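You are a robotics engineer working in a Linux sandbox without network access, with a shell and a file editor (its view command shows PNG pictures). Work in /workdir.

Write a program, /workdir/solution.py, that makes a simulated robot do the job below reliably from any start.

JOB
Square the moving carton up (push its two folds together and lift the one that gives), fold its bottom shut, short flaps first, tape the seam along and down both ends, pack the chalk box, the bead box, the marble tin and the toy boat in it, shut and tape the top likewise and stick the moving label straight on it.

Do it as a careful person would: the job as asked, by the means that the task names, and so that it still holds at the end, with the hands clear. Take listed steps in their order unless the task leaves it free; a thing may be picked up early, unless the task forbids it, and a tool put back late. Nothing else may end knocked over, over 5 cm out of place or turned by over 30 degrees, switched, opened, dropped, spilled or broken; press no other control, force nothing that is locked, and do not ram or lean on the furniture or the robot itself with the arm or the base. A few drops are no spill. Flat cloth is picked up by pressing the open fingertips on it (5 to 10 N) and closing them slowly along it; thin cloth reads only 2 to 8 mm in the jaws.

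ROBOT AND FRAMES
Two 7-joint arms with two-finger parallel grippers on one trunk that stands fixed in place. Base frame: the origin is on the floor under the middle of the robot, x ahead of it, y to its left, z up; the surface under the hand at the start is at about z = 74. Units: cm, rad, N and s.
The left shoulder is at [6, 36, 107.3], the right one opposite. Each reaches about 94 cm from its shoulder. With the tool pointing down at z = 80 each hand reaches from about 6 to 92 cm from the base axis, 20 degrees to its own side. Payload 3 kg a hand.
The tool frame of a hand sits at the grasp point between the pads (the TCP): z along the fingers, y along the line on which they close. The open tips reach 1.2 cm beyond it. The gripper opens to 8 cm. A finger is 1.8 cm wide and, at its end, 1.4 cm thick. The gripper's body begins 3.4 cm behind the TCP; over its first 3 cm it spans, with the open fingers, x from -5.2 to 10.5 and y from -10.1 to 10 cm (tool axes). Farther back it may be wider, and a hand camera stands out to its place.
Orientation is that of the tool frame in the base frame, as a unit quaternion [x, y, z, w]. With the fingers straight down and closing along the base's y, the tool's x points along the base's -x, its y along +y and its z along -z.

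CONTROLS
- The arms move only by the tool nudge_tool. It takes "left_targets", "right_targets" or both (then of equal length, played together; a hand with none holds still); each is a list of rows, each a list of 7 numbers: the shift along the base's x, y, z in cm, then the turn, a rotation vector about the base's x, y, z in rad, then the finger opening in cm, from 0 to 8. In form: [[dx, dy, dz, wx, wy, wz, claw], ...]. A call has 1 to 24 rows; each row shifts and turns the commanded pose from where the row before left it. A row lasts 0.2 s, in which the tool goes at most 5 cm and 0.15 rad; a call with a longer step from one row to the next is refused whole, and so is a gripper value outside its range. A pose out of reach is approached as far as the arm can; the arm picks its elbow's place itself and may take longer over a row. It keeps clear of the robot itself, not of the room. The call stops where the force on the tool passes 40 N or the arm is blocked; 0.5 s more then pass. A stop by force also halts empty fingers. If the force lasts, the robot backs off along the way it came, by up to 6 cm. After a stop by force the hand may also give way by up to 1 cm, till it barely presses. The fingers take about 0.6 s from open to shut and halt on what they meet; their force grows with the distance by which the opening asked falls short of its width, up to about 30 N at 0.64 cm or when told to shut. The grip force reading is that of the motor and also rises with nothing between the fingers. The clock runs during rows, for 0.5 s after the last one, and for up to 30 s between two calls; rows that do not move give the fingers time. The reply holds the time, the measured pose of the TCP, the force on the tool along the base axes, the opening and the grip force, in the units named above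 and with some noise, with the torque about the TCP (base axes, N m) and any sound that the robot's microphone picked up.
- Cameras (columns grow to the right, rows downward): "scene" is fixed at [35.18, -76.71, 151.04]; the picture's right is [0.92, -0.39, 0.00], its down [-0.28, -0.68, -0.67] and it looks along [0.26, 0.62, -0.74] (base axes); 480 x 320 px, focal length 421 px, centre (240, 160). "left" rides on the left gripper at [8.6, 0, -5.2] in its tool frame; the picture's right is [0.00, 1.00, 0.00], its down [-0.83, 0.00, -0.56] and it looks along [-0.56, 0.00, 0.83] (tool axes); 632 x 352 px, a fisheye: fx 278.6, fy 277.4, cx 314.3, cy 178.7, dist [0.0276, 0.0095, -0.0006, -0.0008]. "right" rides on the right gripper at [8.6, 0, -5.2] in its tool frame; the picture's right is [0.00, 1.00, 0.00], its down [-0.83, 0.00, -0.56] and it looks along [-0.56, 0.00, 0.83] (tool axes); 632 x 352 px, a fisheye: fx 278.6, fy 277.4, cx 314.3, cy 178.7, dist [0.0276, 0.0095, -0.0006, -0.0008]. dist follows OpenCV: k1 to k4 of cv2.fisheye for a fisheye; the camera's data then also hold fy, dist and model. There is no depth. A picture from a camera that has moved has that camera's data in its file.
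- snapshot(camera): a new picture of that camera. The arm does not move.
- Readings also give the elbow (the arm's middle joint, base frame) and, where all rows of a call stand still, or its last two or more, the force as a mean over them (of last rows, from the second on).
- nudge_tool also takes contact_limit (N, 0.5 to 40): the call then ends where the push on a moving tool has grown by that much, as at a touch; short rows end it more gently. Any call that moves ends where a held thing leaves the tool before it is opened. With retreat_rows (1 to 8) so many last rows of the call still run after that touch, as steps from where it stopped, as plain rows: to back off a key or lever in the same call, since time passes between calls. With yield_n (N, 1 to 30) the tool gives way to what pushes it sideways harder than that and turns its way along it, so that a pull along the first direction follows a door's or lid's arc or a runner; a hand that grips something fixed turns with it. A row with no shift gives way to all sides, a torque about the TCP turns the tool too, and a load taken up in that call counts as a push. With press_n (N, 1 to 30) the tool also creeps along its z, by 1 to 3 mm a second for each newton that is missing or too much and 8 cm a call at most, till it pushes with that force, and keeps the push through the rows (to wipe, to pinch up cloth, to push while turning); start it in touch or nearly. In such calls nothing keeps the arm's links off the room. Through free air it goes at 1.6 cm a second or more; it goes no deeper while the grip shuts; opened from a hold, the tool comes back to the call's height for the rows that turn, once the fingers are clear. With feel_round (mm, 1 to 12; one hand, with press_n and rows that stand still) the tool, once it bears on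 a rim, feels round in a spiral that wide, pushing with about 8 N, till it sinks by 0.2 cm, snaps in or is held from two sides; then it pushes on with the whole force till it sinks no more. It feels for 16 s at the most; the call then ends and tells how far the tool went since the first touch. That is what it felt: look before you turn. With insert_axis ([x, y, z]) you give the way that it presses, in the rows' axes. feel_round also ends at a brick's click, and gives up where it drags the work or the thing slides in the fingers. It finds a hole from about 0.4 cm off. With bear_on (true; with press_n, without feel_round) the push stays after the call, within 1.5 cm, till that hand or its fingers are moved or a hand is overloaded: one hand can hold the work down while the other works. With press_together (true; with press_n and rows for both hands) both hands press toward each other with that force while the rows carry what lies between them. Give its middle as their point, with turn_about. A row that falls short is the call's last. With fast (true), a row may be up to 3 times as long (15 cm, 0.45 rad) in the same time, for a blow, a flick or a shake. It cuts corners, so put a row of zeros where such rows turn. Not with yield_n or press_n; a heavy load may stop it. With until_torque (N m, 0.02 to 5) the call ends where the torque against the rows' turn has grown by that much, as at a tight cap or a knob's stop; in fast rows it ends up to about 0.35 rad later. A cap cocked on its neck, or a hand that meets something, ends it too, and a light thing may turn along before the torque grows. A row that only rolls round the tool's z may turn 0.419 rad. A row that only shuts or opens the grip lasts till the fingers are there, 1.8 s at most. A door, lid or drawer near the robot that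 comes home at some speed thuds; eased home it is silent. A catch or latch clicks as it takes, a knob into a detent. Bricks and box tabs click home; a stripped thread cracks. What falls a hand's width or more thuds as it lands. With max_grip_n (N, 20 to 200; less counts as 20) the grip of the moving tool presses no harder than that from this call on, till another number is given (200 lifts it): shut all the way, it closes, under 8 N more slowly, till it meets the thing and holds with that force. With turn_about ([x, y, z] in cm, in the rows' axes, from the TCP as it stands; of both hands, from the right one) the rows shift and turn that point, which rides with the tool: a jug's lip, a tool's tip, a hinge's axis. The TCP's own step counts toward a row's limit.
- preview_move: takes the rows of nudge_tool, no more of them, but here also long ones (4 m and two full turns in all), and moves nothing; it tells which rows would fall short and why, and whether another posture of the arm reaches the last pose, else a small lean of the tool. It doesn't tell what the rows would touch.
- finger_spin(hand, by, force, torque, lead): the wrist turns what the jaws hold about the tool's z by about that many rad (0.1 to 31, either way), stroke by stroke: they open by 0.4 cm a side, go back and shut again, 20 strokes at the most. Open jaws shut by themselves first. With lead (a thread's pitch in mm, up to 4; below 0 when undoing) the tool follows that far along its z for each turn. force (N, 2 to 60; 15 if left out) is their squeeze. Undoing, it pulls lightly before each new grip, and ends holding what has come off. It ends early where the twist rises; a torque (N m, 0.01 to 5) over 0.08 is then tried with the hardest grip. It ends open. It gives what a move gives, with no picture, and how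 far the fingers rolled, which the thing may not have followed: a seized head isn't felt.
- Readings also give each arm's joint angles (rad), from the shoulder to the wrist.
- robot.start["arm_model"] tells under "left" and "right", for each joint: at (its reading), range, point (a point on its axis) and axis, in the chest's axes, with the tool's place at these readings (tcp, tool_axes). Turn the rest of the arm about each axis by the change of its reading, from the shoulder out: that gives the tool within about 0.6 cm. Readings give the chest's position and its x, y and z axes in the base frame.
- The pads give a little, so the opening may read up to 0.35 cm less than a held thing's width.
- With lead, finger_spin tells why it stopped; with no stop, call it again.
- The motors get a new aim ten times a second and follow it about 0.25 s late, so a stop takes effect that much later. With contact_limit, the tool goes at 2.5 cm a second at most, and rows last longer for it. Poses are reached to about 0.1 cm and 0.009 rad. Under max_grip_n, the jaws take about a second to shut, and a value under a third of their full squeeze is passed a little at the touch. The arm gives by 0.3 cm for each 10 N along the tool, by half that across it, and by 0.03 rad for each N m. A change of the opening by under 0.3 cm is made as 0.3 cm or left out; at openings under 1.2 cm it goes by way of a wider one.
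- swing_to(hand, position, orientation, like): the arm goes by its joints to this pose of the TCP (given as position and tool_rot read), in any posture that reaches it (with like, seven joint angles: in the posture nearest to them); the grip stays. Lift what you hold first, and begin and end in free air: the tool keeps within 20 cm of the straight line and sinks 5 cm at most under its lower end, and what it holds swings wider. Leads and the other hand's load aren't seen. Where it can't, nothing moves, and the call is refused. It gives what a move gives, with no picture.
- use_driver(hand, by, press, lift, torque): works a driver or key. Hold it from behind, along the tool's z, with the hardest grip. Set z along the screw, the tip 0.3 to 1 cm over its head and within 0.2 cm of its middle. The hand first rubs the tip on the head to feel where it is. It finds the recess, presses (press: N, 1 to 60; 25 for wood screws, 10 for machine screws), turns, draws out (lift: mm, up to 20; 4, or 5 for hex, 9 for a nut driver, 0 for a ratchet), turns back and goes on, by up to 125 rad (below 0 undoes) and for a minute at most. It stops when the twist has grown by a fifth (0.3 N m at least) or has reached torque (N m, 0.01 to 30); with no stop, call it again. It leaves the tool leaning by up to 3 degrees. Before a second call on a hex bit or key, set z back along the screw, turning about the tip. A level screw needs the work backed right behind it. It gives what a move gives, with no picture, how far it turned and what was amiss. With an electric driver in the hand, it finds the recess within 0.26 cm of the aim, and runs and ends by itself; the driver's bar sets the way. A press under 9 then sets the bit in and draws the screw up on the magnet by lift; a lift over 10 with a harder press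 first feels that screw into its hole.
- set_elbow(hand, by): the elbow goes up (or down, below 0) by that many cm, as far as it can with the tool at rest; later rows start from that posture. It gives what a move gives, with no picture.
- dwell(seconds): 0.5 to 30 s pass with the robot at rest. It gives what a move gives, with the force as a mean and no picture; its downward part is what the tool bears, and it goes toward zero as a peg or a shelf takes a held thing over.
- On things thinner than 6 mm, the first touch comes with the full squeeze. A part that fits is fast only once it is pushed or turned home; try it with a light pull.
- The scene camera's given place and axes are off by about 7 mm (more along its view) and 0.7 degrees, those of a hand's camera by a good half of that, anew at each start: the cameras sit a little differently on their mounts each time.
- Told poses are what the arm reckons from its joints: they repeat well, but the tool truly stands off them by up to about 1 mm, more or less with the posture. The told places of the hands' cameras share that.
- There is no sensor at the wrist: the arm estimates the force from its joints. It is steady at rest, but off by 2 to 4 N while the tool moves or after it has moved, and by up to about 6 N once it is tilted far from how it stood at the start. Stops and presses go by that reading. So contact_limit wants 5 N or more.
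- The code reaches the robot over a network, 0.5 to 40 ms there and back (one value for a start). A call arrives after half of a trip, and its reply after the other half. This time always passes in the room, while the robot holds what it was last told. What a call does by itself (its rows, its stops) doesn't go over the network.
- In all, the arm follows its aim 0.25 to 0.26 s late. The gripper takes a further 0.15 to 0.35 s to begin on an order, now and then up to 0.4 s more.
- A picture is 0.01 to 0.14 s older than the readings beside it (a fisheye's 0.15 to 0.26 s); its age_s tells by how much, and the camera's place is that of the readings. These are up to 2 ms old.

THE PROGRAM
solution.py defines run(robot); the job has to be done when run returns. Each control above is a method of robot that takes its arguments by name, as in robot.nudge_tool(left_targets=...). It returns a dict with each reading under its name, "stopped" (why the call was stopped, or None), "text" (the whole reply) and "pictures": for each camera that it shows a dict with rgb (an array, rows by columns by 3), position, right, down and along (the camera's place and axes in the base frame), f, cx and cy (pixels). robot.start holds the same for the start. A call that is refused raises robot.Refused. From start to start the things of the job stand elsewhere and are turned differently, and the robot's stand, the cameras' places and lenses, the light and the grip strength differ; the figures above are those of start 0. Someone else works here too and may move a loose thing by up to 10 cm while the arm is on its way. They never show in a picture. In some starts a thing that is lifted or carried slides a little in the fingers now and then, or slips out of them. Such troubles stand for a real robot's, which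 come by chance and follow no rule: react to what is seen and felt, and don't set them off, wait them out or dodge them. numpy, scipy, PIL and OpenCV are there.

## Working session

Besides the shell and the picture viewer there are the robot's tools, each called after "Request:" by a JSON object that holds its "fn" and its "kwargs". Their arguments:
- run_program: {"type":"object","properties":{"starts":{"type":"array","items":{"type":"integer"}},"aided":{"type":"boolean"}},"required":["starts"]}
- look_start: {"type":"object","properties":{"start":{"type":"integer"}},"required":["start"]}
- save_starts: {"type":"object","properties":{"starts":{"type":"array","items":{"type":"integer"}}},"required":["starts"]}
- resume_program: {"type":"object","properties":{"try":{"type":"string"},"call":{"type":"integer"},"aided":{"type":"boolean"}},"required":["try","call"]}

Start 0 reads:
t: 0.0
left_position: [57.52, 24.04, 105.27]
left_tool_rot: [0.0, 1.0, 0.001, -0.001]
left_force: [0.0, 0.0, 0.0]
left_wrist_torque: [0.0, 0.0, 0.0]
left_opening: 8.0
left_grip_force: 0.0
left_joint angles: [0.098, -0.035, 0.131, 2.161, 0.005, 1.018, 0.223]
left_elbow: [12.88, 34.31, 139.19]
right_position: [52.93, -14.48, 107.87]
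right_tool_rot: [0.0, 1.0, 0.0, 0.0]
right_force: [0.0, 0.0, 0.0]
right_wrist_torque: [0.0, 0.0, 0.0]
right_opening: 8.0
right_grip_force: 0.1
right_joint angles: [0.335, -0.099, 0.093, 2.164, 0.01, 1.077, 0.421]
right_elbow: [10.51, -33.59, 139.59]
chest position: [0.01, 0.01, 107.3]
chest axes: [[1.0, 0.0004, 0.0], [-0.0004, 1.0, 0.0], [0.0, 0.0, 1.0]]
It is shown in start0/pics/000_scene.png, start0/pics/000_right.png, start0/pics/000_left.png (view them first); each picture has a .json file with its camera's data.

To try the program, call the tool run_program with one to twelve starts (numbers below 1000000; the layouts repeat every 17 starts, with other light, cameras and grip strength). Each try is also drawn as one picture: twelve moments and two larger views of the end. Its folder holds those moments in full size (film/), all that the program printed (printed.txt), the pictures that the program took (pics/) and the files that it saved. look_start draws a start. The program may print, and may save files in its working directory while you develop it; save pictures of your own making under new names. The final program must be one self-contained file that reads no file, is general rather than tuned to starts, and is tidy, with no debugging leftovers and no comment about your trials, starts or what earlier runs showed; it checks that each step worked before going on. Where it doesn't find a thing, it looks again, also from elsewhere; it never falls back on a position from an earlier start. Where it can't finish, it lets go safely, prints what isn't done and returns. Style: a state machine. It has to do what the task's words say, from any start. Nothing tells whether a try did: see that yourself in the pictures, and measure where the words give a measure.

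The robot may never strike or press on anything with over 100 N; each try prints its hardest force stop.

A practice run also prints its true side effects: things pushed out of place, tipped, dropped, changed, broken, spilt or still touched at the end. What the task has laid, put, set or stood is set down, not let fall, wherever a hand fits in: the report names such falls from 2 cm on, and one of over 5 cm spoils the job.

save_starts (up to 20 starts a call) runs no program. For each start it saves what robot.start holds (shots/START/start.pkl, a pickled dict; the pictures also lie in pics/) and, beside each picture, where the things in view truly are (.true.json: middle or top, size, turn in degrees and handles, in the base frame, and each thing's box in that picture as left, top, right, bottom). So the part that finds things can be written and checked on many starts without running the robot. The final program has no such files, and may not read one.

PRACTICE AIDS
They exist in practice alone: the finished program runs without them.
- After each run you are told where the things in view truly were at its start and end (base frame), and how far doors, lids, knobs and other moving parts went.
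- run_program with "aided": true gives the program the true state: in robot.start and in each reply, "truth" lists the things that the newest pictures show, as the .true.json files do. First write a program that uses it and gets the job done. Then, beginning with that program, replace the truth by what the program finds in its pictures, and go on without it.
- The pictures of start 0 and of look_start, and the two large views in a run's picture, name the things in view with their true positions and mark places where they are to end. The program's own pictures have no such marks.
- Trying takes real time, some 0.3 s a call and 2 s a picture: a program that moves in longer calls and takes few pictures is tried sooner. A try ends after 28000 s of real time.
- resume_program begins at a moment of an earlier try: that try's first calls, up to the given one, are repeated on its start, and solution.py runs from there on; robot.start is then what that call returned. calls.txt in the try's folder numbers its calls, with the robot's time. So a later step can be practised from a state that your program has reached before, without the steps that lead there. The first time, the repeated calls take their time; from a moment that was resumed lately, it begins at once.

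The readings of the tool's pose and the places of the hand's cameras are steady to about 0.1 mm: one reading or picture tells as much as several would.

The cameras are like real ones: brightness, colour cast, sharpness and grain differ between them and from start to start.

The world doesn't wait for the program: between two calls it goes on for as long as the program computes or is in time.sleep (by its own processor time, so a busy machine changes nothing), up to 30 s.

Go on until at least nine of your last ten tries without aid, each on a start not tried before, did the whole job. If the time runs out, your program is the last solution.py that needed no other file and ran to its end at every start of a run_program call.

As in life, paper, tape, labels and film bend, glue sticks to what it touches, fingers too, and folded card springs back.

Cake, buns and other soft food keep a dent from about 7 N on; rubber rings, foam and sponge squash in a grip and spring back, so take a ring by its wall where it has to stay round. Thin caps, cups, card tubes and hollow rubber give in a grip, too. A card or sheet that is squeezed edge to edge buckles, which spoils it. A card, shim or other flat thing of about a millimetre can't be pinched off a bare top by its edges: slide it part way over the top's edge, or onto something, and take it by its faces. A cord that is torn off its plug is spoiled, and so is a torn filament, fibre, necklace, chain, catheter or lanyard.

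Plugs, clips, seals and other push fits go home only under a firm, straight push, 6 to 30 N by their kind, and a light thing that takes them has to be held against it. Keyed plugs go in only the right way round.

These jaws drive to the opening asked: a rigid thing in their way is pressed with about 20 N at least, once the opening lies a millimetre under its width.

```bash
cd /workdir; ls -laR . | head -50; for f in start0/pics/*.json; do echo $f; cat $f; echo; done; nproc; free -g; python3 -c "import cv2, scipy, numpy; print(cv2.__version__, scipy.__version__, numpy.__version__)"
```

```text
.:
total 16
drwxr-xr-x  4 agent agent 4096 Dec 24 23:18 .
drwxr-xr-x 22 root  root  4096 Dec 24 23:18 ..
drwxr-xr-x  2 agent agent 4096 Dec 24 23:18 pics
drwxr-xr-x  3 agent agent 4096 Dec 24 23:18 start0

./pics:
total 8
drwxr-xr-x 2 agent agent 4096 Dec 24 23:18 .
drwxr-xr-x 4 agent agent 4096 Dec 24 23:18 ..

./start0:
total 12
drwxr-xr-x 3 agent agent 4096 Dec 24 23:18 .
drwxr-xr-x 4 agent agent 4096 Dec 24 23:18 ..
drwxr-xr-x 2 agent agent 4096 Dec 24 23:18 pics

./start0/pics:
total 884
drwxr-xr-x 2 agent agent   4096 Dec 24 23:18 .
drwxr-xr-x 3 agent agent   4096 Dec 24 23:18 ..
-rw-r--r-- 1 agent agent    270 Jan  1  1970 000_left.json
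-rw-r--r-- 1 agent agent 294912 Jan  1  1970 000_left.png
-rw-r--r-- 1 agent agent    269 Jan  1  1970 000_right.json
-rw-r--r-- 1 agent agent 316413 Jan  1  1970 000_right.png
-rw-r--r-- 1 agent agent    196 Jan  1  1970 000_scene.json
-rw-r--r-- 1 agent agent 266800 Jan  1  1970 000_scene.png
start0/pics/000_left.json
{"position": [48.84, 23.99, 110.48], "right": [0.0015, 1.0, 0.0025], "down": [0.8274, -0.0027, 0.5616], "along": [0.5616, 0.0013, -0.8274], "f": 278.6, "cx": 314.3, "cy": 178.7, "fy": 277.4, "dist": [0.0276, 0.0095, -0.0006, -0.0008], "model": "fisheye", "age_s": 0.237}
start0/pics/000_right.json
{"position": [44.33, -14.51, 113.05], "right": [-0.0, 1.0, 0.0019], "down": [0.8269, -0.0011, 0.5624], "along": [0.5624, 0.0016, -0.8269], "f": 278.6, "cx": 314.3, "cy": 178.7, "fy": 277.4, "dist": [0.0276, 0.0095, -0.0006, -0.0008], "model": "fisheye", "age_s": 0.183}
start0/pics/000_scene.json
{"position": [35.18, -76.71, 151.04], "right": [0.9227, -0.3855, 0.0], "down": [-0.285, -0.6822, -0.6734], "along": [0.2596, 0.6213, -0.7393], "f": 421.4, "cx": 240.0, "cy": 160.0, "age_s": 0.103}
2
               total        used        free      shared  buff/cache   available
Mem:               3           0           3           0           0           3
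Swap:              0           0           0
4.12.0 1.16.1 2.3.5
```

View /workdir/start0/pics/000_scene.png

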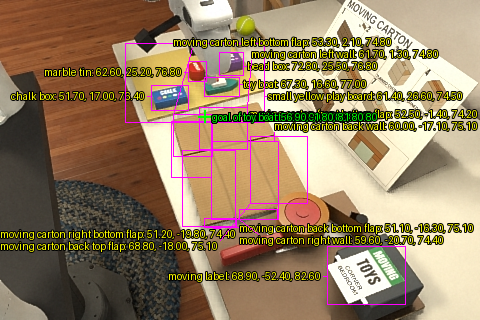

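View /workdir/start0/pics/000_left.png

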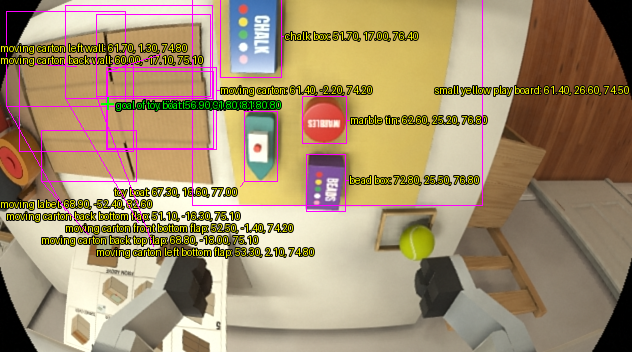

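View /workdir/start0/pics/000_right.png

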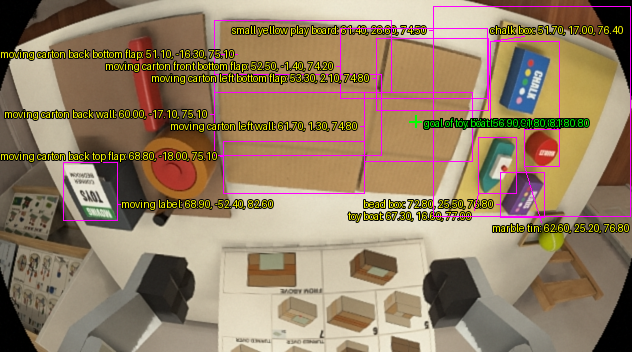

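Request:
{"fn": "save_starts", "kwargs": {"starts": [0,1,2,3,4,5,6,7,8,9,10,11,12,13,14,15,16]}}

```text
shots/0: start.pkl, pics/000_scene.true.json, pics/000_right.true.json, pics/000_left.true.json
shots/1: start.pkl, pics/000_scene.true.json, pics/000_right.true.json, pics/000_left.true.json
shots/2: start.pkl, pics/000_scene.true.json, pics/000_right.true.json, pics/000_left.true.json
shots/3: start.pkl, pics/000_scene.true.json, pics/000_right.true.json, pics/000_left.true.json
shots/4: start.pkl, pics/000_scene.true.json, pics/000_right.true.json, pics/000_left.true.json
shots/5: start.pkl, pics/000_scene.true.json, pics/000_right.true.json, pics/000_left.true.json
shots/6: start.pkl, pics/000_scene.true.json, pics/000_right.true.json, pics/000_left.true.json
shots/7: start.pkl, pics/000_scene.true.json, pics/000_right.true.json, pics/000_left.true.json
shots/8: start.pkl, pics/000_scene.true.json, pics/000_right.true.json, pics/000_left.true.json
shots/9: start.pkl, pics/000_scene.true.json, pics/000_right.true.json, pics/000_left.true.json
shots/10: start.pkl, pics/000_scene.true.json, pics/000_right.true.json, pics/000_left.true.json
shots/11: start.pkl, pics/000_scene.true.json, pics/000_right.true.json, pics/000_left.true.json
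shots/12: start.pkl, pics/000_scene.true.json, pics/000_right.true.json, pics/000_left.true.json
shots/13: start.pkl, pics/000_scene.true.json, pics/000_right.true.json, pics/000_left.true.json
shots/14: start.pkl, pics/000_scene.true.json, pics/000_right.true.json, pics/000_left.true.json
shots/15: start.pkl, pics/000_scene.true.json, pics/000_right.true.json, pics/000_left.true.json
shots/16: start.pkl, pics/000_scene.true.json, pics/000_right.true.json, pics/000_left.true.json
```

Request:
{"fn": "look_start", "kwargs": {"start": 1}}

```text
t: 0.0
left_position: [47.35, 21.65, 107.53]
left_tool_rot: [0.0, 1.0, 0.0, 0.0]
left_force: [0.0, 0.0, 0.0]
left_wrist_torque: [0.0, 0.0, 0.0]
left_opening: 7.99
left_grip_force: 0.0
left_joint angles: [0.183, -0.337, 0.141, 2.416, 0.054, 1.061, 0.291]
left_elbow: [3.1, 35.4, 139.8]
right_position: [53.4, -16.07, 104.18]
right_tool_rot: [-0.001, 1.0, 0.0, 0.0]
right_force: [0.0, 0.0, 0.0]
right_wrist_torque: [0.0, 0.0, 0.0]
right_opening: 7.99
right_grip_force: 0.0
right_joint angles: [0.298, -0.068, 0.098, 2.229, 0.009, 0.981, 0.391]
right_elbow: [11.6, -33.39, 139.39]
chest position: [-0.0, 0.01, 107.29]
chest axes: [[1.0, 0.0004, 0.0], [-0.0004, 1.0, 0.0], [0.0, 0.0, 1.0]]
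pictures: runs/002_start1/pics/000_scene.png, runs/002_start1/pics/000_right.png, runs/002_start1/pics/000_left.png
```

```bash
cd /workdir; ls -R shots/0; for f in shots/0/pics/*.true.json; do echo $f; python3 -m json.tool $f | tr -d ' \n' | sed 's/},{/},\n{/g'; echo; done; python3 -c "
import pickle
s=pickle.load(open('shots/0/start.pkl','rb'))
for k,v in s.items():
    if k=='pictures':
        for c,p in v.items(): print(c,{a:(b if a!='rgb' else b.shape) for a,b in p.items()})
    else: print(k,repr(v))
"
```

```text
shots/0:
pics
start.pkl

shots/0/pics:
000_left.json
000_left.png
000_left.true.json
000_right.json
000_right.png
000_right.true.json
000_scene.json
000_scene.png
000_scene.true.json
shots/0/pics/000_left.true.json
{"time_s":0.0,"things":[{"name":"movingcarton","centre":[61.4,-2.2,74.2],"size":[22.0,10.1,0.4],"yaw":-95.0,"tilt":0,"foot_top_z":[74.0,74.3],"box":[106,67,216,149]},
{"name":"chalkbox","centre":[51.7,17.0,76.4],"size":[9.2,5.4,2.6],"yaw":-4.0,"tilt":0,"foot_top_z":[75.1,77.7],"box":[220,-8,281,77]},
{"name":"movingcartoninside","top":[56.9,-1.8,81.8],"size":[20.8,13.8],"yaw":-95.0},
{"name":"beadbox","centre":[72.8,25.5,76.8],"size":[7.8,5.0,3.4],"yaw":-4.0,"tilt":0,"foot_top_z":[75.1,78.5],"box":[306,154,345,211]},
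{"name":"marbletin","centre":[62.6,25.2,76.8],"size":[5.4,5.4,3.5],"yaw":-91.0,"tilt":0,"foot_top_z":[75.1,78.6],"box":[302,96,346,143]},
{"name":"toyboat","centre":[67.3,16.6,77.0],"size":[10.2,4.0,3.9],"yaw":-5.0,"tilt":0,"foot_top_z":[75.1,79.0],"box":[244,111,277,181]},
{"name":"movinglabel","centre":[68.9,-52.4,82.6],"size":[7.6,11.4,0.0],"yaw":-91.0,"tilt":0,"foot_top_z":[82.5,82.7],"box":[-17,181,-5,203]},
{"name":"smallyellowplayboard","centre":[61.4,26.6,74.5],"size":[30.0,35.0,1.1],"yaw":-91.0,"tilt":0,"foot_top_z":[74.0,75.1],"box":[192,-27,482,205]},
{"name":"movingcartonbackbottomflap","centre":[51.1,-16.3,75.1],"handles":[[47.8,-19.6,75.1]],"moves":"turns","axis":[-0.09,-1.0,0.0],"pivot":[54.9,-16.7,75.1],"now":0.0,"shut_open":[90.0,0.0],"box":[6,11,125,106]},
{"name":"movingcartonbackwall","centre":[60.0,-17.1,75.1],"moves":"turns","axis":[-1.0,0.09,0.0],"pivot":[58.9,-28.1,74.9],"now":178.0,"shut_open":[90.0,0.0],"box":[19,63,133,151]},
{"name":"movingcartonrightbottomflap","centre":[51.2,-19.8,74.4],"handles":[[48.5,-17.2,74.4]],"moves":"turns","axis":[0.09,0.99,-0.03],"pivot":[55.0,-20.2,74.4],"now":-0.0,"shut_open":[90.0,0.0]},
{"name":"movingcartonrightwall","centre":[59.6,-20.7,74.4],"moves":"turns","axis":[-1.0,0.09,0.0],"pivot":[60.3,-13.2,74.3],"now":2.0,"shut_open":[90.0,0.0]},
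{"name":"movingcartonfrontbottomflap","centre":[52.5,-1.4,74.2],"handles":[[49.9,2.4,74.2]],"moves":"turns","axis":[0.09,1.0,0.0],"pivot":[56.3,-1.7,74.2],"now":0.0,"shut_open":[90.0,0.0],"box":[65,5,212,98]},
{"name":"movingcartonbacktopflap","centre":[68.8,-18.0,75.1],"handles":[[71.8,-18.3,75.1]],"moves":"turns","axis":[0.09,1.0,0.0],"pivot":[65.0,-17.6,75.1],"now":0.0,"shut_open":[90.0,0.0],"box":[41,130,136,181]},
{"name":"movingcartonleftbottomflap","centre":[53.3,2.1,74.8],"handles":[[50.1,0.0,74.9]],"moves":"turns","axis":[-0.09,-0.99,0.03],"pivot":[57.1,1.7,74.8],"now":0.0,"shut_open":[90.0,0.0],"box":[96,14,210,96]},
{"name":"movingcartonleftwall","centre":[61.7,1.3,74.8],"moves":"turns","axis":[-1.0,0.09,0.0],"pivot":[61.0,-6.2,74.9],"now":2.0,"shut_open":[90.0,0.0],"box":[107,71,213,148]}]}
shots/0/pics/000_right.true.json
{"time_s":0.0,"things":[{"name":"movingcarton","centre":[61.4,-2.2,74.2],"size":[22.0,10.1,0.4],"yaw":-95.0,"tilt":0,"foot_top_z":[74.0,74.3]},
{"name":"chalkbox","centre":[51.7,17.0,76.4],"size":[9.2,5.4,2.6],"yaw":-4.0,"tilt":0,"foot_top_z":[75.1,77.7],"box":[490,41,559,119]},
{"name":"movingcartoninside","top":[56.9,-1.8,81.8],"size":[20.8,13.8],"yaw":-95.0},
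{"name":"beadbox","centre":[72.8,25.5,76.8],"size":[7.8,5.0,3.4],"yaw":-4.0,"tilt":0,"foot_top_z":[75.1,78.5],"box":[500,172,544,217]},
{"name":"marbletin","centre":[62.6,25.2,76.8],"size":[5.4,5.4,3.5],"yaw":-91.0,"tilt":0,"foot_top_z":[75.1,78.6],"box":[524,129,559,166]},
{"name":"toyboat","centre":[67.3,16.6,77.0],"size":[10.2,4.0,3.9],"yaw":-5.0,"tilt":0,"foot_top_z":[75.1,79.0],"box":[478,137,516,193]},
{"name":"movinglabel","centre":[68.9,-52.4,82.6],"size":[7.6,11.4,0.0],"yaw":-91.0,"tilt":0,"foot_top_z":[82.5,82.7],"box":[63,162,117,220]},
{"name":"smallyellowplayboard","centre":[61.4,26.6,74.5],"size":[30.0,35.0,1.1],"yaw":-91.0,"tilt":0,"foot_top_z":[74.0,75.1],"box":[433,6,630,216]},
{"name":"movingcartonbackbottomflap","centre":[51.1,-16.3,75.1],"handles":[[47.8,-19.6,75.1]],"moves":"turns","axis":[-0.09,-1.0,0.0],"pivot":[54.9,-16.7,75.1],"now":0.0,"shut_open":[90.0,0.0],"box":[214,20,391,92]},
{"name":"movingcartonbackwall","centre":[60.0,-17.1,75.1],"moves":"turns","axis":[-1.0,0.09,0.0],"pivot":[58.9,-28.1,74.9],"now":178.0,"shut_open":[90.0,0.0],"box":[214,74,381,155]},
{"name":"movingcartonrightbottomflap","centre":[51.2,-19.8,74.4],"handles":[[48.5,-17.2,74.4]],"moves":"turns","axis":[0.09,0.99,-0.03],"pivot":[55.0,-20.2,74.4],"now":-0.0,"shut_open":[90.0,0.0]},
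{"name":"movingcartonrightwall","centre":[59.6,-20.7,74.4],"moves":"turns","axis":[-1.0,0.09,0.0],"pivot":[60.3,-13.2,74.3],"now":2.0,"shut_open":[90.0,0.0]},
{"name":"movingcartonfrontbottomflap","centre":[52.5,-1.4,74.2],"handles":[[49.9,2.4,74.2]],"moves":"turns","axis":[0.09,1.0,0.0],"pivot":[56.3,-1.7,74.2],"now":0.0,"shut_open":[90.0,0.0],"box":[340,28,487,98]},
{"name":"movingcartonbacktopflap","centre":[68.8,-18.0,75.1],"handles":[[71.8,-18.3,75.1]],"moves":"turns","axis":[0.09,1.0,0.0],"pivot":[65.0,-17.6,75.1],"now":0.0,"shut_open":[90.0,0.0],"box":[223,141,364,193]},
{"name":"movingcartonleftbottomflap","centre":[53.3,2.1,74.8],"handles":[[50.1,0.0,74.9]],"moves":"turns","axis":[-0.09,-0.99,0.03],"pivot":[57.1,1.7,74.8],"now":0.0,"shut_open":[90.0,0.0],"box":[376,38,488,110]},
{"name":"movingcartonleftwall","centre":[61.7,1.3,74.8],"moves":"turns","axis":[-1.0,0.09,0.0],"pivot":[61.0,-6.2,74.9],"now":2.0,"shut_open":[90.0,0.0],"box":[364,92,472,161]}]}
shots/0/pics/000_scene.true.json
{"time_s":0.0,"things":[{"name":"movingcarton","centre":[61.4,-2.2,74.2],"size":[22.0,10.1,0.4],"yaw":-95.0,"tilt":0,"foot_top_z":[74.0,74.3]},
{"name":"chalkbox","centre":[51.7,17.0,76.4],"size":[9.2,5.4,2.6],"yaw":-4.0,"tilt":0,"foot_top_z":[75.1,77.7],"box":[151,85,188,110]},
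{"name":"movingcartoninside","top":[56.9,-1.8,81.8],"size":[20.8,13.8],"yaw":-95.0},
{"name":"beadbox","centre":[72.8,25.5,76.8],"size":[7.8,5.0,3.4],"yaw":-4.0,"tilt":0,"foot_top_z":[75.1,78.5],"box":[219,52,243,75]},
{"name":"marbletin","centre":[62.6,25.2,76.8],"size":[5.4,5.4,3.5],"yaw":-91.0,"tilt":0,"foot_top_z":[75.1,78.6],"box":[188,61,206,81]},
{"name":"toyboat","centre":[67.3,16.6,77.0],"size":[10.2,4.0,3.9],"yaw":-5.0,"tilt":0,"foot_top_z":[75.1,79.0],"box":[204,77,239,96]},
{"name":"movinglabel","centre":[68.9,-52.4,82.6],"size":[7.6,11.4,0.0],"yaw":-91.0,"tilt":0,"foot_top_z":[82.5,82.7],"box":[327,246,405,304]},
{"name":"smallyellowplayboard","centre":[61.4,26.6,74.5],"size":[30.0,35.0,1.1],"yaw":-91.0,"tilt":0,"foot_top_z":[74.0,75.1],"box":[125,43,264,122]},
{"name":"movingcartonbackbottomflap","centre":[51.1,-16.3,75.1],"handles":[[47.8,-19.6,75.1]],"moves":"turns","axis":[-0.09,-1.0,0.0],"pivot":[54.9,-16.7,75.1],"now":0.0,"shut_open":[90.0,0.0],"box":[182,150,235,226]},
{"name":"movingcartonbackwall","centre":[60.0,-17.1,75.1],"moves":"turns","axis":[-1.0,0.09,0.0],"pivot":[58.9,-28.1,74.9],"now":178.0,"shut_open":[90.0,0.0],"box":[211,141,278,219]},
{"name":"movingcartonrightbottomflap","centre":[51.2,-19.8,74.4],"handles":[[48.5,-17.2,74.4]],"moves":"turns","axis":[0.09,0.99,-0.03],"pivot":[55.0,-20.2,74.4],"now":-0.0,"shut_open":[90.0,0.0],"box":[204,218,236,227]},
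{"name":"movingcartonrightwall","centre":[59.6,-20.7,74.4],"moves":"turns","axis":[-1.0,0.09,0.0],"pivot":[60.3,-13.2,74.3],"now":2.0,"shut_open":[90.0,0.0],"box":[239,209,277,219]},
{"name":"movingcartonfrontbottomflap","centre":[52.5,-1.4,74.2],"handles":[[49.9,2.4,74.2]],"moves":"turns","axis":[0.09,1.0,0.0],"pivot":[56.3,-1.7,74.2],"now":0.0,"shut_open":[90.0,0.0],"box":[171,121,211,177]},
{"name":"movingcartonbacktopflap","centre":[68.8,-18.0,75.1],"handles":[[71.8,-18.3,75.1]],"moves":"turns","axis":[0.09,1.0,0.0],"pivot":[65.0,-17.6,75.1],"now":0.0,"shut_open":[90.0,0.0],"box":[250,136,307,203]},
{"name":"movingcartonleftbottomflap","centre":[53.3,2.1,74.8],"handles":[[50.1,0.0,74.9]],"moves":"turns","axis":[-0.09,-0.99,0.03],"pivot":[57.1,1.7,74.8],"now":0.0,"shut_open":[90.0,0.0],"box":[173,114,212,156]},
{"name":"movingcartonleftwall","centre":[61.7,1.3,74.8],"moves":"turns","axis":[-1.0,0.09,0.0],"pivot":[61.0,-6.2,74.9],"now":2.0,"shut_open":[90.0,0.0],"box":[199,107,247,149]}]}
stopped None
text 't: 0.0\nleft_position: [57.52, 24.04, 105.27]\nleft_tool_rot: [0.0, 1.0, 0.001, -0.001]\nleft_force: [0.0, 0.0, 0.0]\nleft_wrist_torque: [0.0, 0.0, 0.0]\nleft_opening: 8.0\nleft_grip_force: 0.0\nleft_joint angles: [0.098, -0.035, 0.131, 2.161, 0.005, 1.018, 0.223]\nleft_elbow: [12.88, 34.31, 139.19]\nright_position: [52.93, -14.48, 107.87]\nright_tool_rot: [0.0, 1.0, 0.0, 0.0]\nright_force: [0.0, 0.0, 0.0]\nright_wrist_torque: [0.0, 0.0, 0.0]\nright_opening: 8.0\nright_grip_force: 0.1\nright_joint angles: [0.335, -0.099, 0.093, 2.164, 0.01, 1.077, 0.421]\nright_elbow: [10.51, -33.59, 139.59]\nchest position: [0.01, 0.01, 107.3]\nchest axes: [[1.0, 0.0004, 0.0], [-0.0004, 1.0, 0.0], [0.0, 0.0, 1.0]]'
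t 0.0
left_position [57.52, 24.04, 105.27]
left_tool_rot [0.0, 1.0, 0.001, -0.001]
left_force [0.0, 0.0, 0.0]
left_wrist_torque [0.0, 0.0, 0.0]
left_opening 8.0
left_grip_force 0.0
left_joint angles [0.098, -0.035, 0.131, 2.161, 0.005, 1.018, 0.223]
left_elbow [12.88, 34.31, 139.19]
right_position [52.93, -14.48, 107.87]
right_tool_rot [0.0, 1.0, 0.0, 0.0]
right_force [0.0, 0.0, 0.0]
right_wrist_torque [0.0, 0.0, 0.0]
right_opening 8.0
right_grip_force 0.1
right_joint angles [0.335, -0.099, 0.093, 2.164, 0.01, 1.077, 0.421]
right_elbow [10.51, -33.59, 139.59]
chest position [0.01, 0.01, 107.3]
chest axes [[1.0, 0.0004, 0.0], [-0.0004, 1.0, 0.0], [0.0, 0.0, 1.0]]
scene {'position': array([ 35.18, -76.71, 151.04]), 'right': array([ 0.9227, -0.3855,  0.    ]), 'down': array([-0.285 , -0.6822, -0.6734]), 'along': array([ 0.2596,  0.6213, -0.7393]), 'f': 421.4, 'cx': 240.0, 'cy': 160.0, 'age_s': 0.103, 'rgb': (320, 480, 3)}
right {'position': array([ 44.33, -14.51, 113.05]), 'right': array([-0.    ,  1.    ,  0.0019]), 'down': array([ 0.8269, -0.0011,  0.5624]), 'along': array([ 0.5624,  0.0016, -0.8269]), 'f': 278.6, 'cx': 314.3, 'cy': 178.7, 'fy': 277.4, 'dist': array([ 0.0276,  0.0095, -0.0006, -0.0008]), 'model': 'fisheye', 'age_s': 0.183, 'rgb': (352, 632, 3)}
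left {'position': array([ 48.84,  23.99, 110.48]), 'right': array([0.0015, 1.    , 0.0025]), 'down': array([ 0.8274, -0.0027,  0.5616]), 'along': array([ 0.5616,  0.0013, -0.8274]), 'f': 278.6, 'cx': 314.3, 'cy': 178.7, 'fy': 277.4, 'dist': array([ 0.0276,  0.0095, -0.0006, -0.0008]), 'model': 'fisheye', 'age_s': 0.237, 'rgb': (352, 632, 3)}
arm_model {'left': {'at': [0.09687, -0.0356, 0.13073, 2.16072, 0.00454, 1.0177, 0.2241], 'range': [[-2.86234, 2.86234], [-1.72788, 1.72788], [-2.86234, 2.86234], [0.10472, 3.03687], [-2.86234, 2.86234], [-0.57596, 3.12414], [-3.64774, 2.07694]], 'point': [[6.0, 36.0, 0.0], [6.0, 36.0, 0.0], [4.88, 36.11, 31.58], [12.91, 34.25, 31.87], [48.96, 25.96, 18.67], [48.96, 25.96, 18.67], [57.52, 24.01, 7.95]], 'axis': [[0.0, 0.0, -1.0], [0.0967, 0.9953, 0.0], [0.0355, -0.0035, -0.9994], [0.2256, 0.9742, 0.0047], [-0.8288, 0.1895, 0.5265], [0.2233, 0.9747, 0.0008], [0.0012, -0.0011, 1.0]], 'slides': [False, False, False, False, False, False, False], 'tcp': [57.51, 24.02, -2.05], 'tool_axes': [[-1.0, 0.0012, 0.0012], [0.0012, 1.0, 0.0011], [-0.0012, 0.0011, -1.0]]}, 'right': {'at': [0.33475, -0.09879, 0.09215, 2.16386, 0.01047, 1.07617, 0.42115], 'range': [[-2.86234, 2.86234], [-1.72788, 1.72788], [-2.86234, 2.86234], [0.10472, 3.03687], [-2.86234, 2.86234], [-0.57596, 3.12414], [-3.64774, 2.07694]], 'point': [[6.0, -36.0, 0.0], [6.0, -36.0, 0.0], [3.06, -37.02, 31.45], [10.53, -33.62, 32.26], [44.91, -18.12, 21.29], [44.91, -18.12, 21.29], [52.94, -14.52, 10.59]], 'axis': [[0.0, 0.0, 1.0], [-0.3285, 0.9445, 0.0], [-0.0931, -0.0324, 0.9951], [-0.4135, 0.9105, -0.0091], [0.8031, 0.36, -0.4747], [-0.409, 0.9126, 0.0002], [-0.0001, 0.0002, -1.0]], 'slides': [False, False, False, False, False, False, False], 'tcp': [52.94, -14.51, 0.59], 'tool_axes':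 [[-1.0, -0.0002, 0.0001], [-0.0002, 1.0, 0.0002], [-0.0001, 0.0002, -1.0]]}}
```

```bash
cd /workdir; mkdir -p tmp; python3 -c "
import cv2
for c in ['scene','left','right']:
    im=cv2.imread('shots/0/pics/000_%s.png'%c)
    cv2.imwrite('tmp/s0_%s.png'%c,cv2.resize(im,None,fx=3 if c=='scene' else 2.4,fy=3 if c=='scene' else 2.4,interpolation=cv2.INTER_CUBIC))
"
```

```text
(no output)
```

View /workdir/tmp/s0_scene.png

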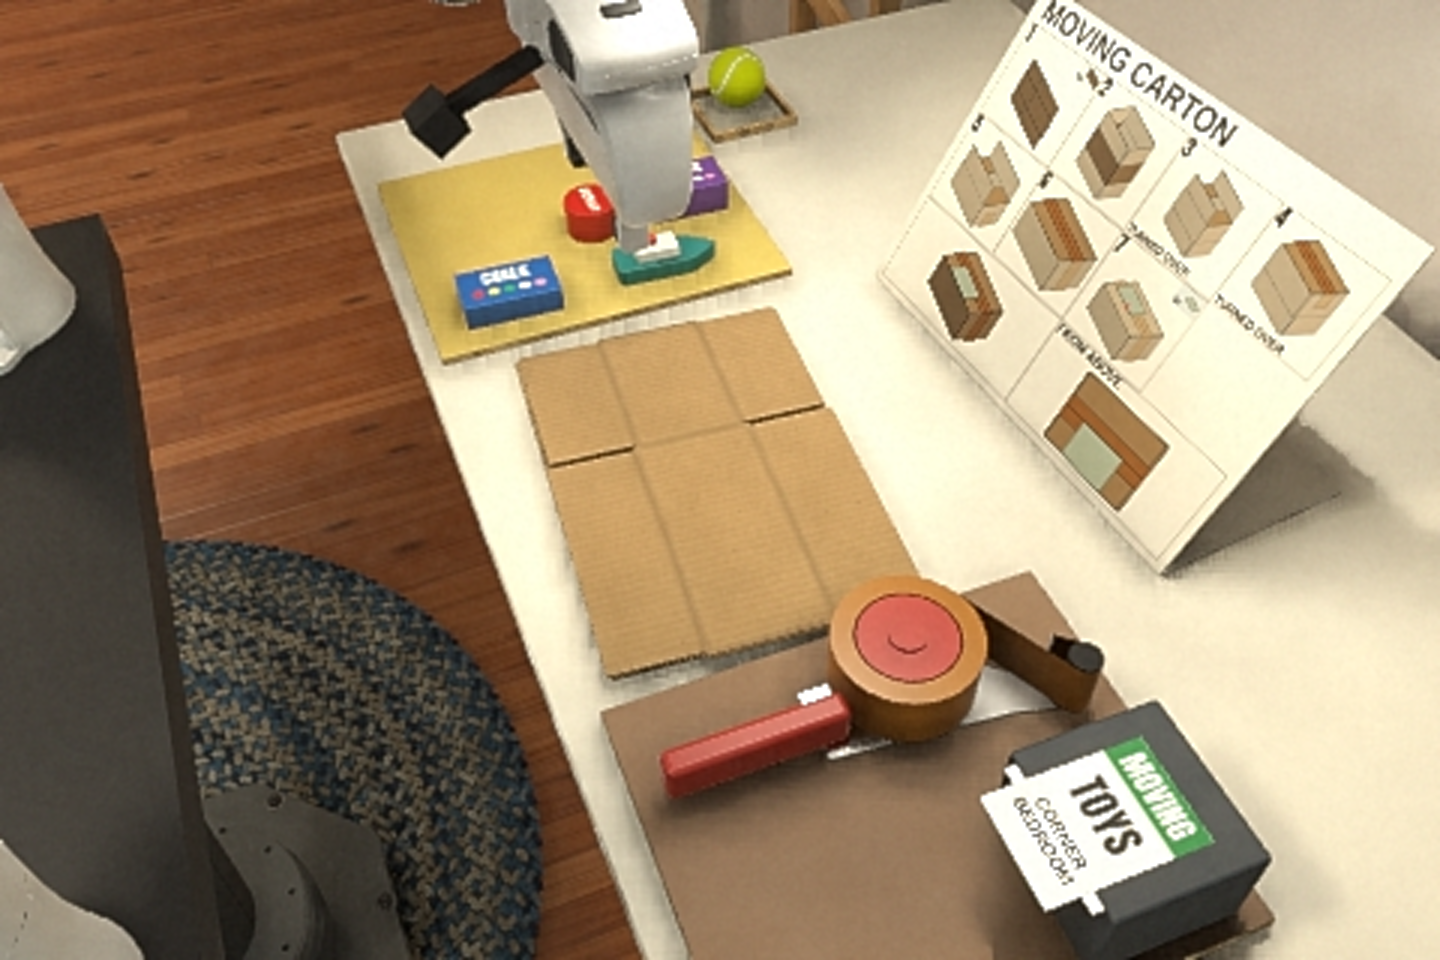

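View /workdir/tmp/s0_right.png

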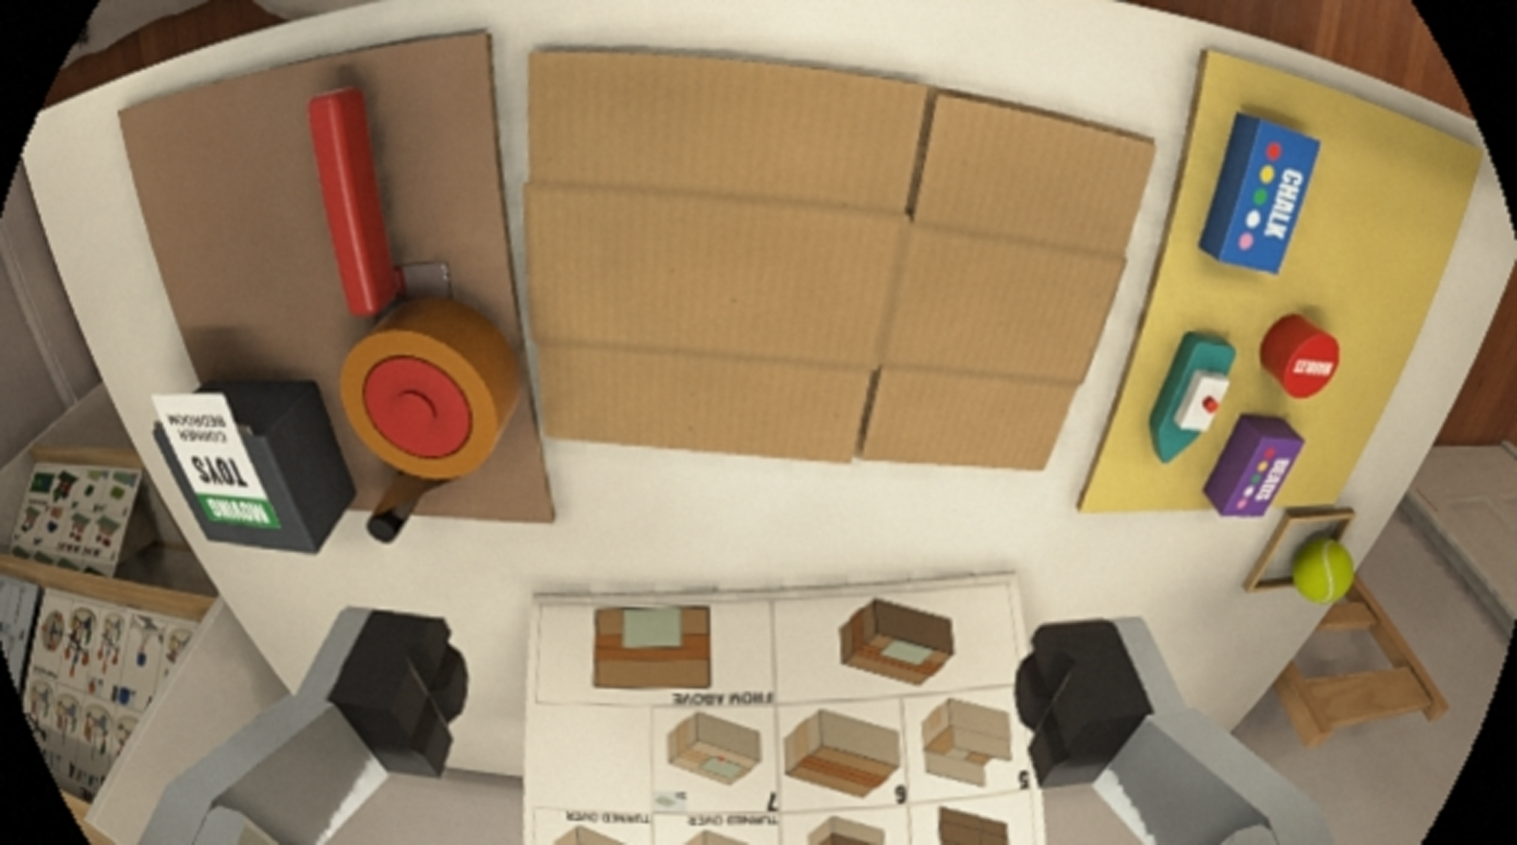

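```bash
cd /workdir; python3 -c "
import cv2, numpy as np
ims=[]
for s in range(17):
    im=cv2.imread('shots/%d/pics/000_scene.png'%s); cv2.putText(im,str(s),(5,25),0,0.9,(255,255,0),2); ims.append(im)
ims.append(ims[0]*0)
cv2.imwrite('tmp/m1.png',np.vstack([np.hstack(ims[i*3:i*3+3]) for i in range(3)]))
cv2.imwrite('tmp/m2.png',np.vstack([np.hstack(ims[i*3:i*3+3]) for i in range(3,6)]))
"
python3 - <<'E'
import json,pickle
for s in range(17):
    T={}
    for c in ['scene','left','right']:
        for t in json.load(open(f'/workdir/shots/{s}/pics/000_{c}.true.json'))['things']: T[t['name']]=t
    st=pickle.load(open(f'/workdir/shots/{s}/start.pkl','rb'))
    print('==',s,st['chest position'],st['chest axes'][0],st['scene']['position'],st['left_position'],st['right_position'])
    for n,t in T.items():
        if 'moves' in t: continue
        print('  ',n,t.get('centre',t.get('top')),t['size'],t['yaw'])
E
```

```text
Traceback (most recent call last):
  File "<stdin>", line 7, in <module>
KeyError: 'scene'
```

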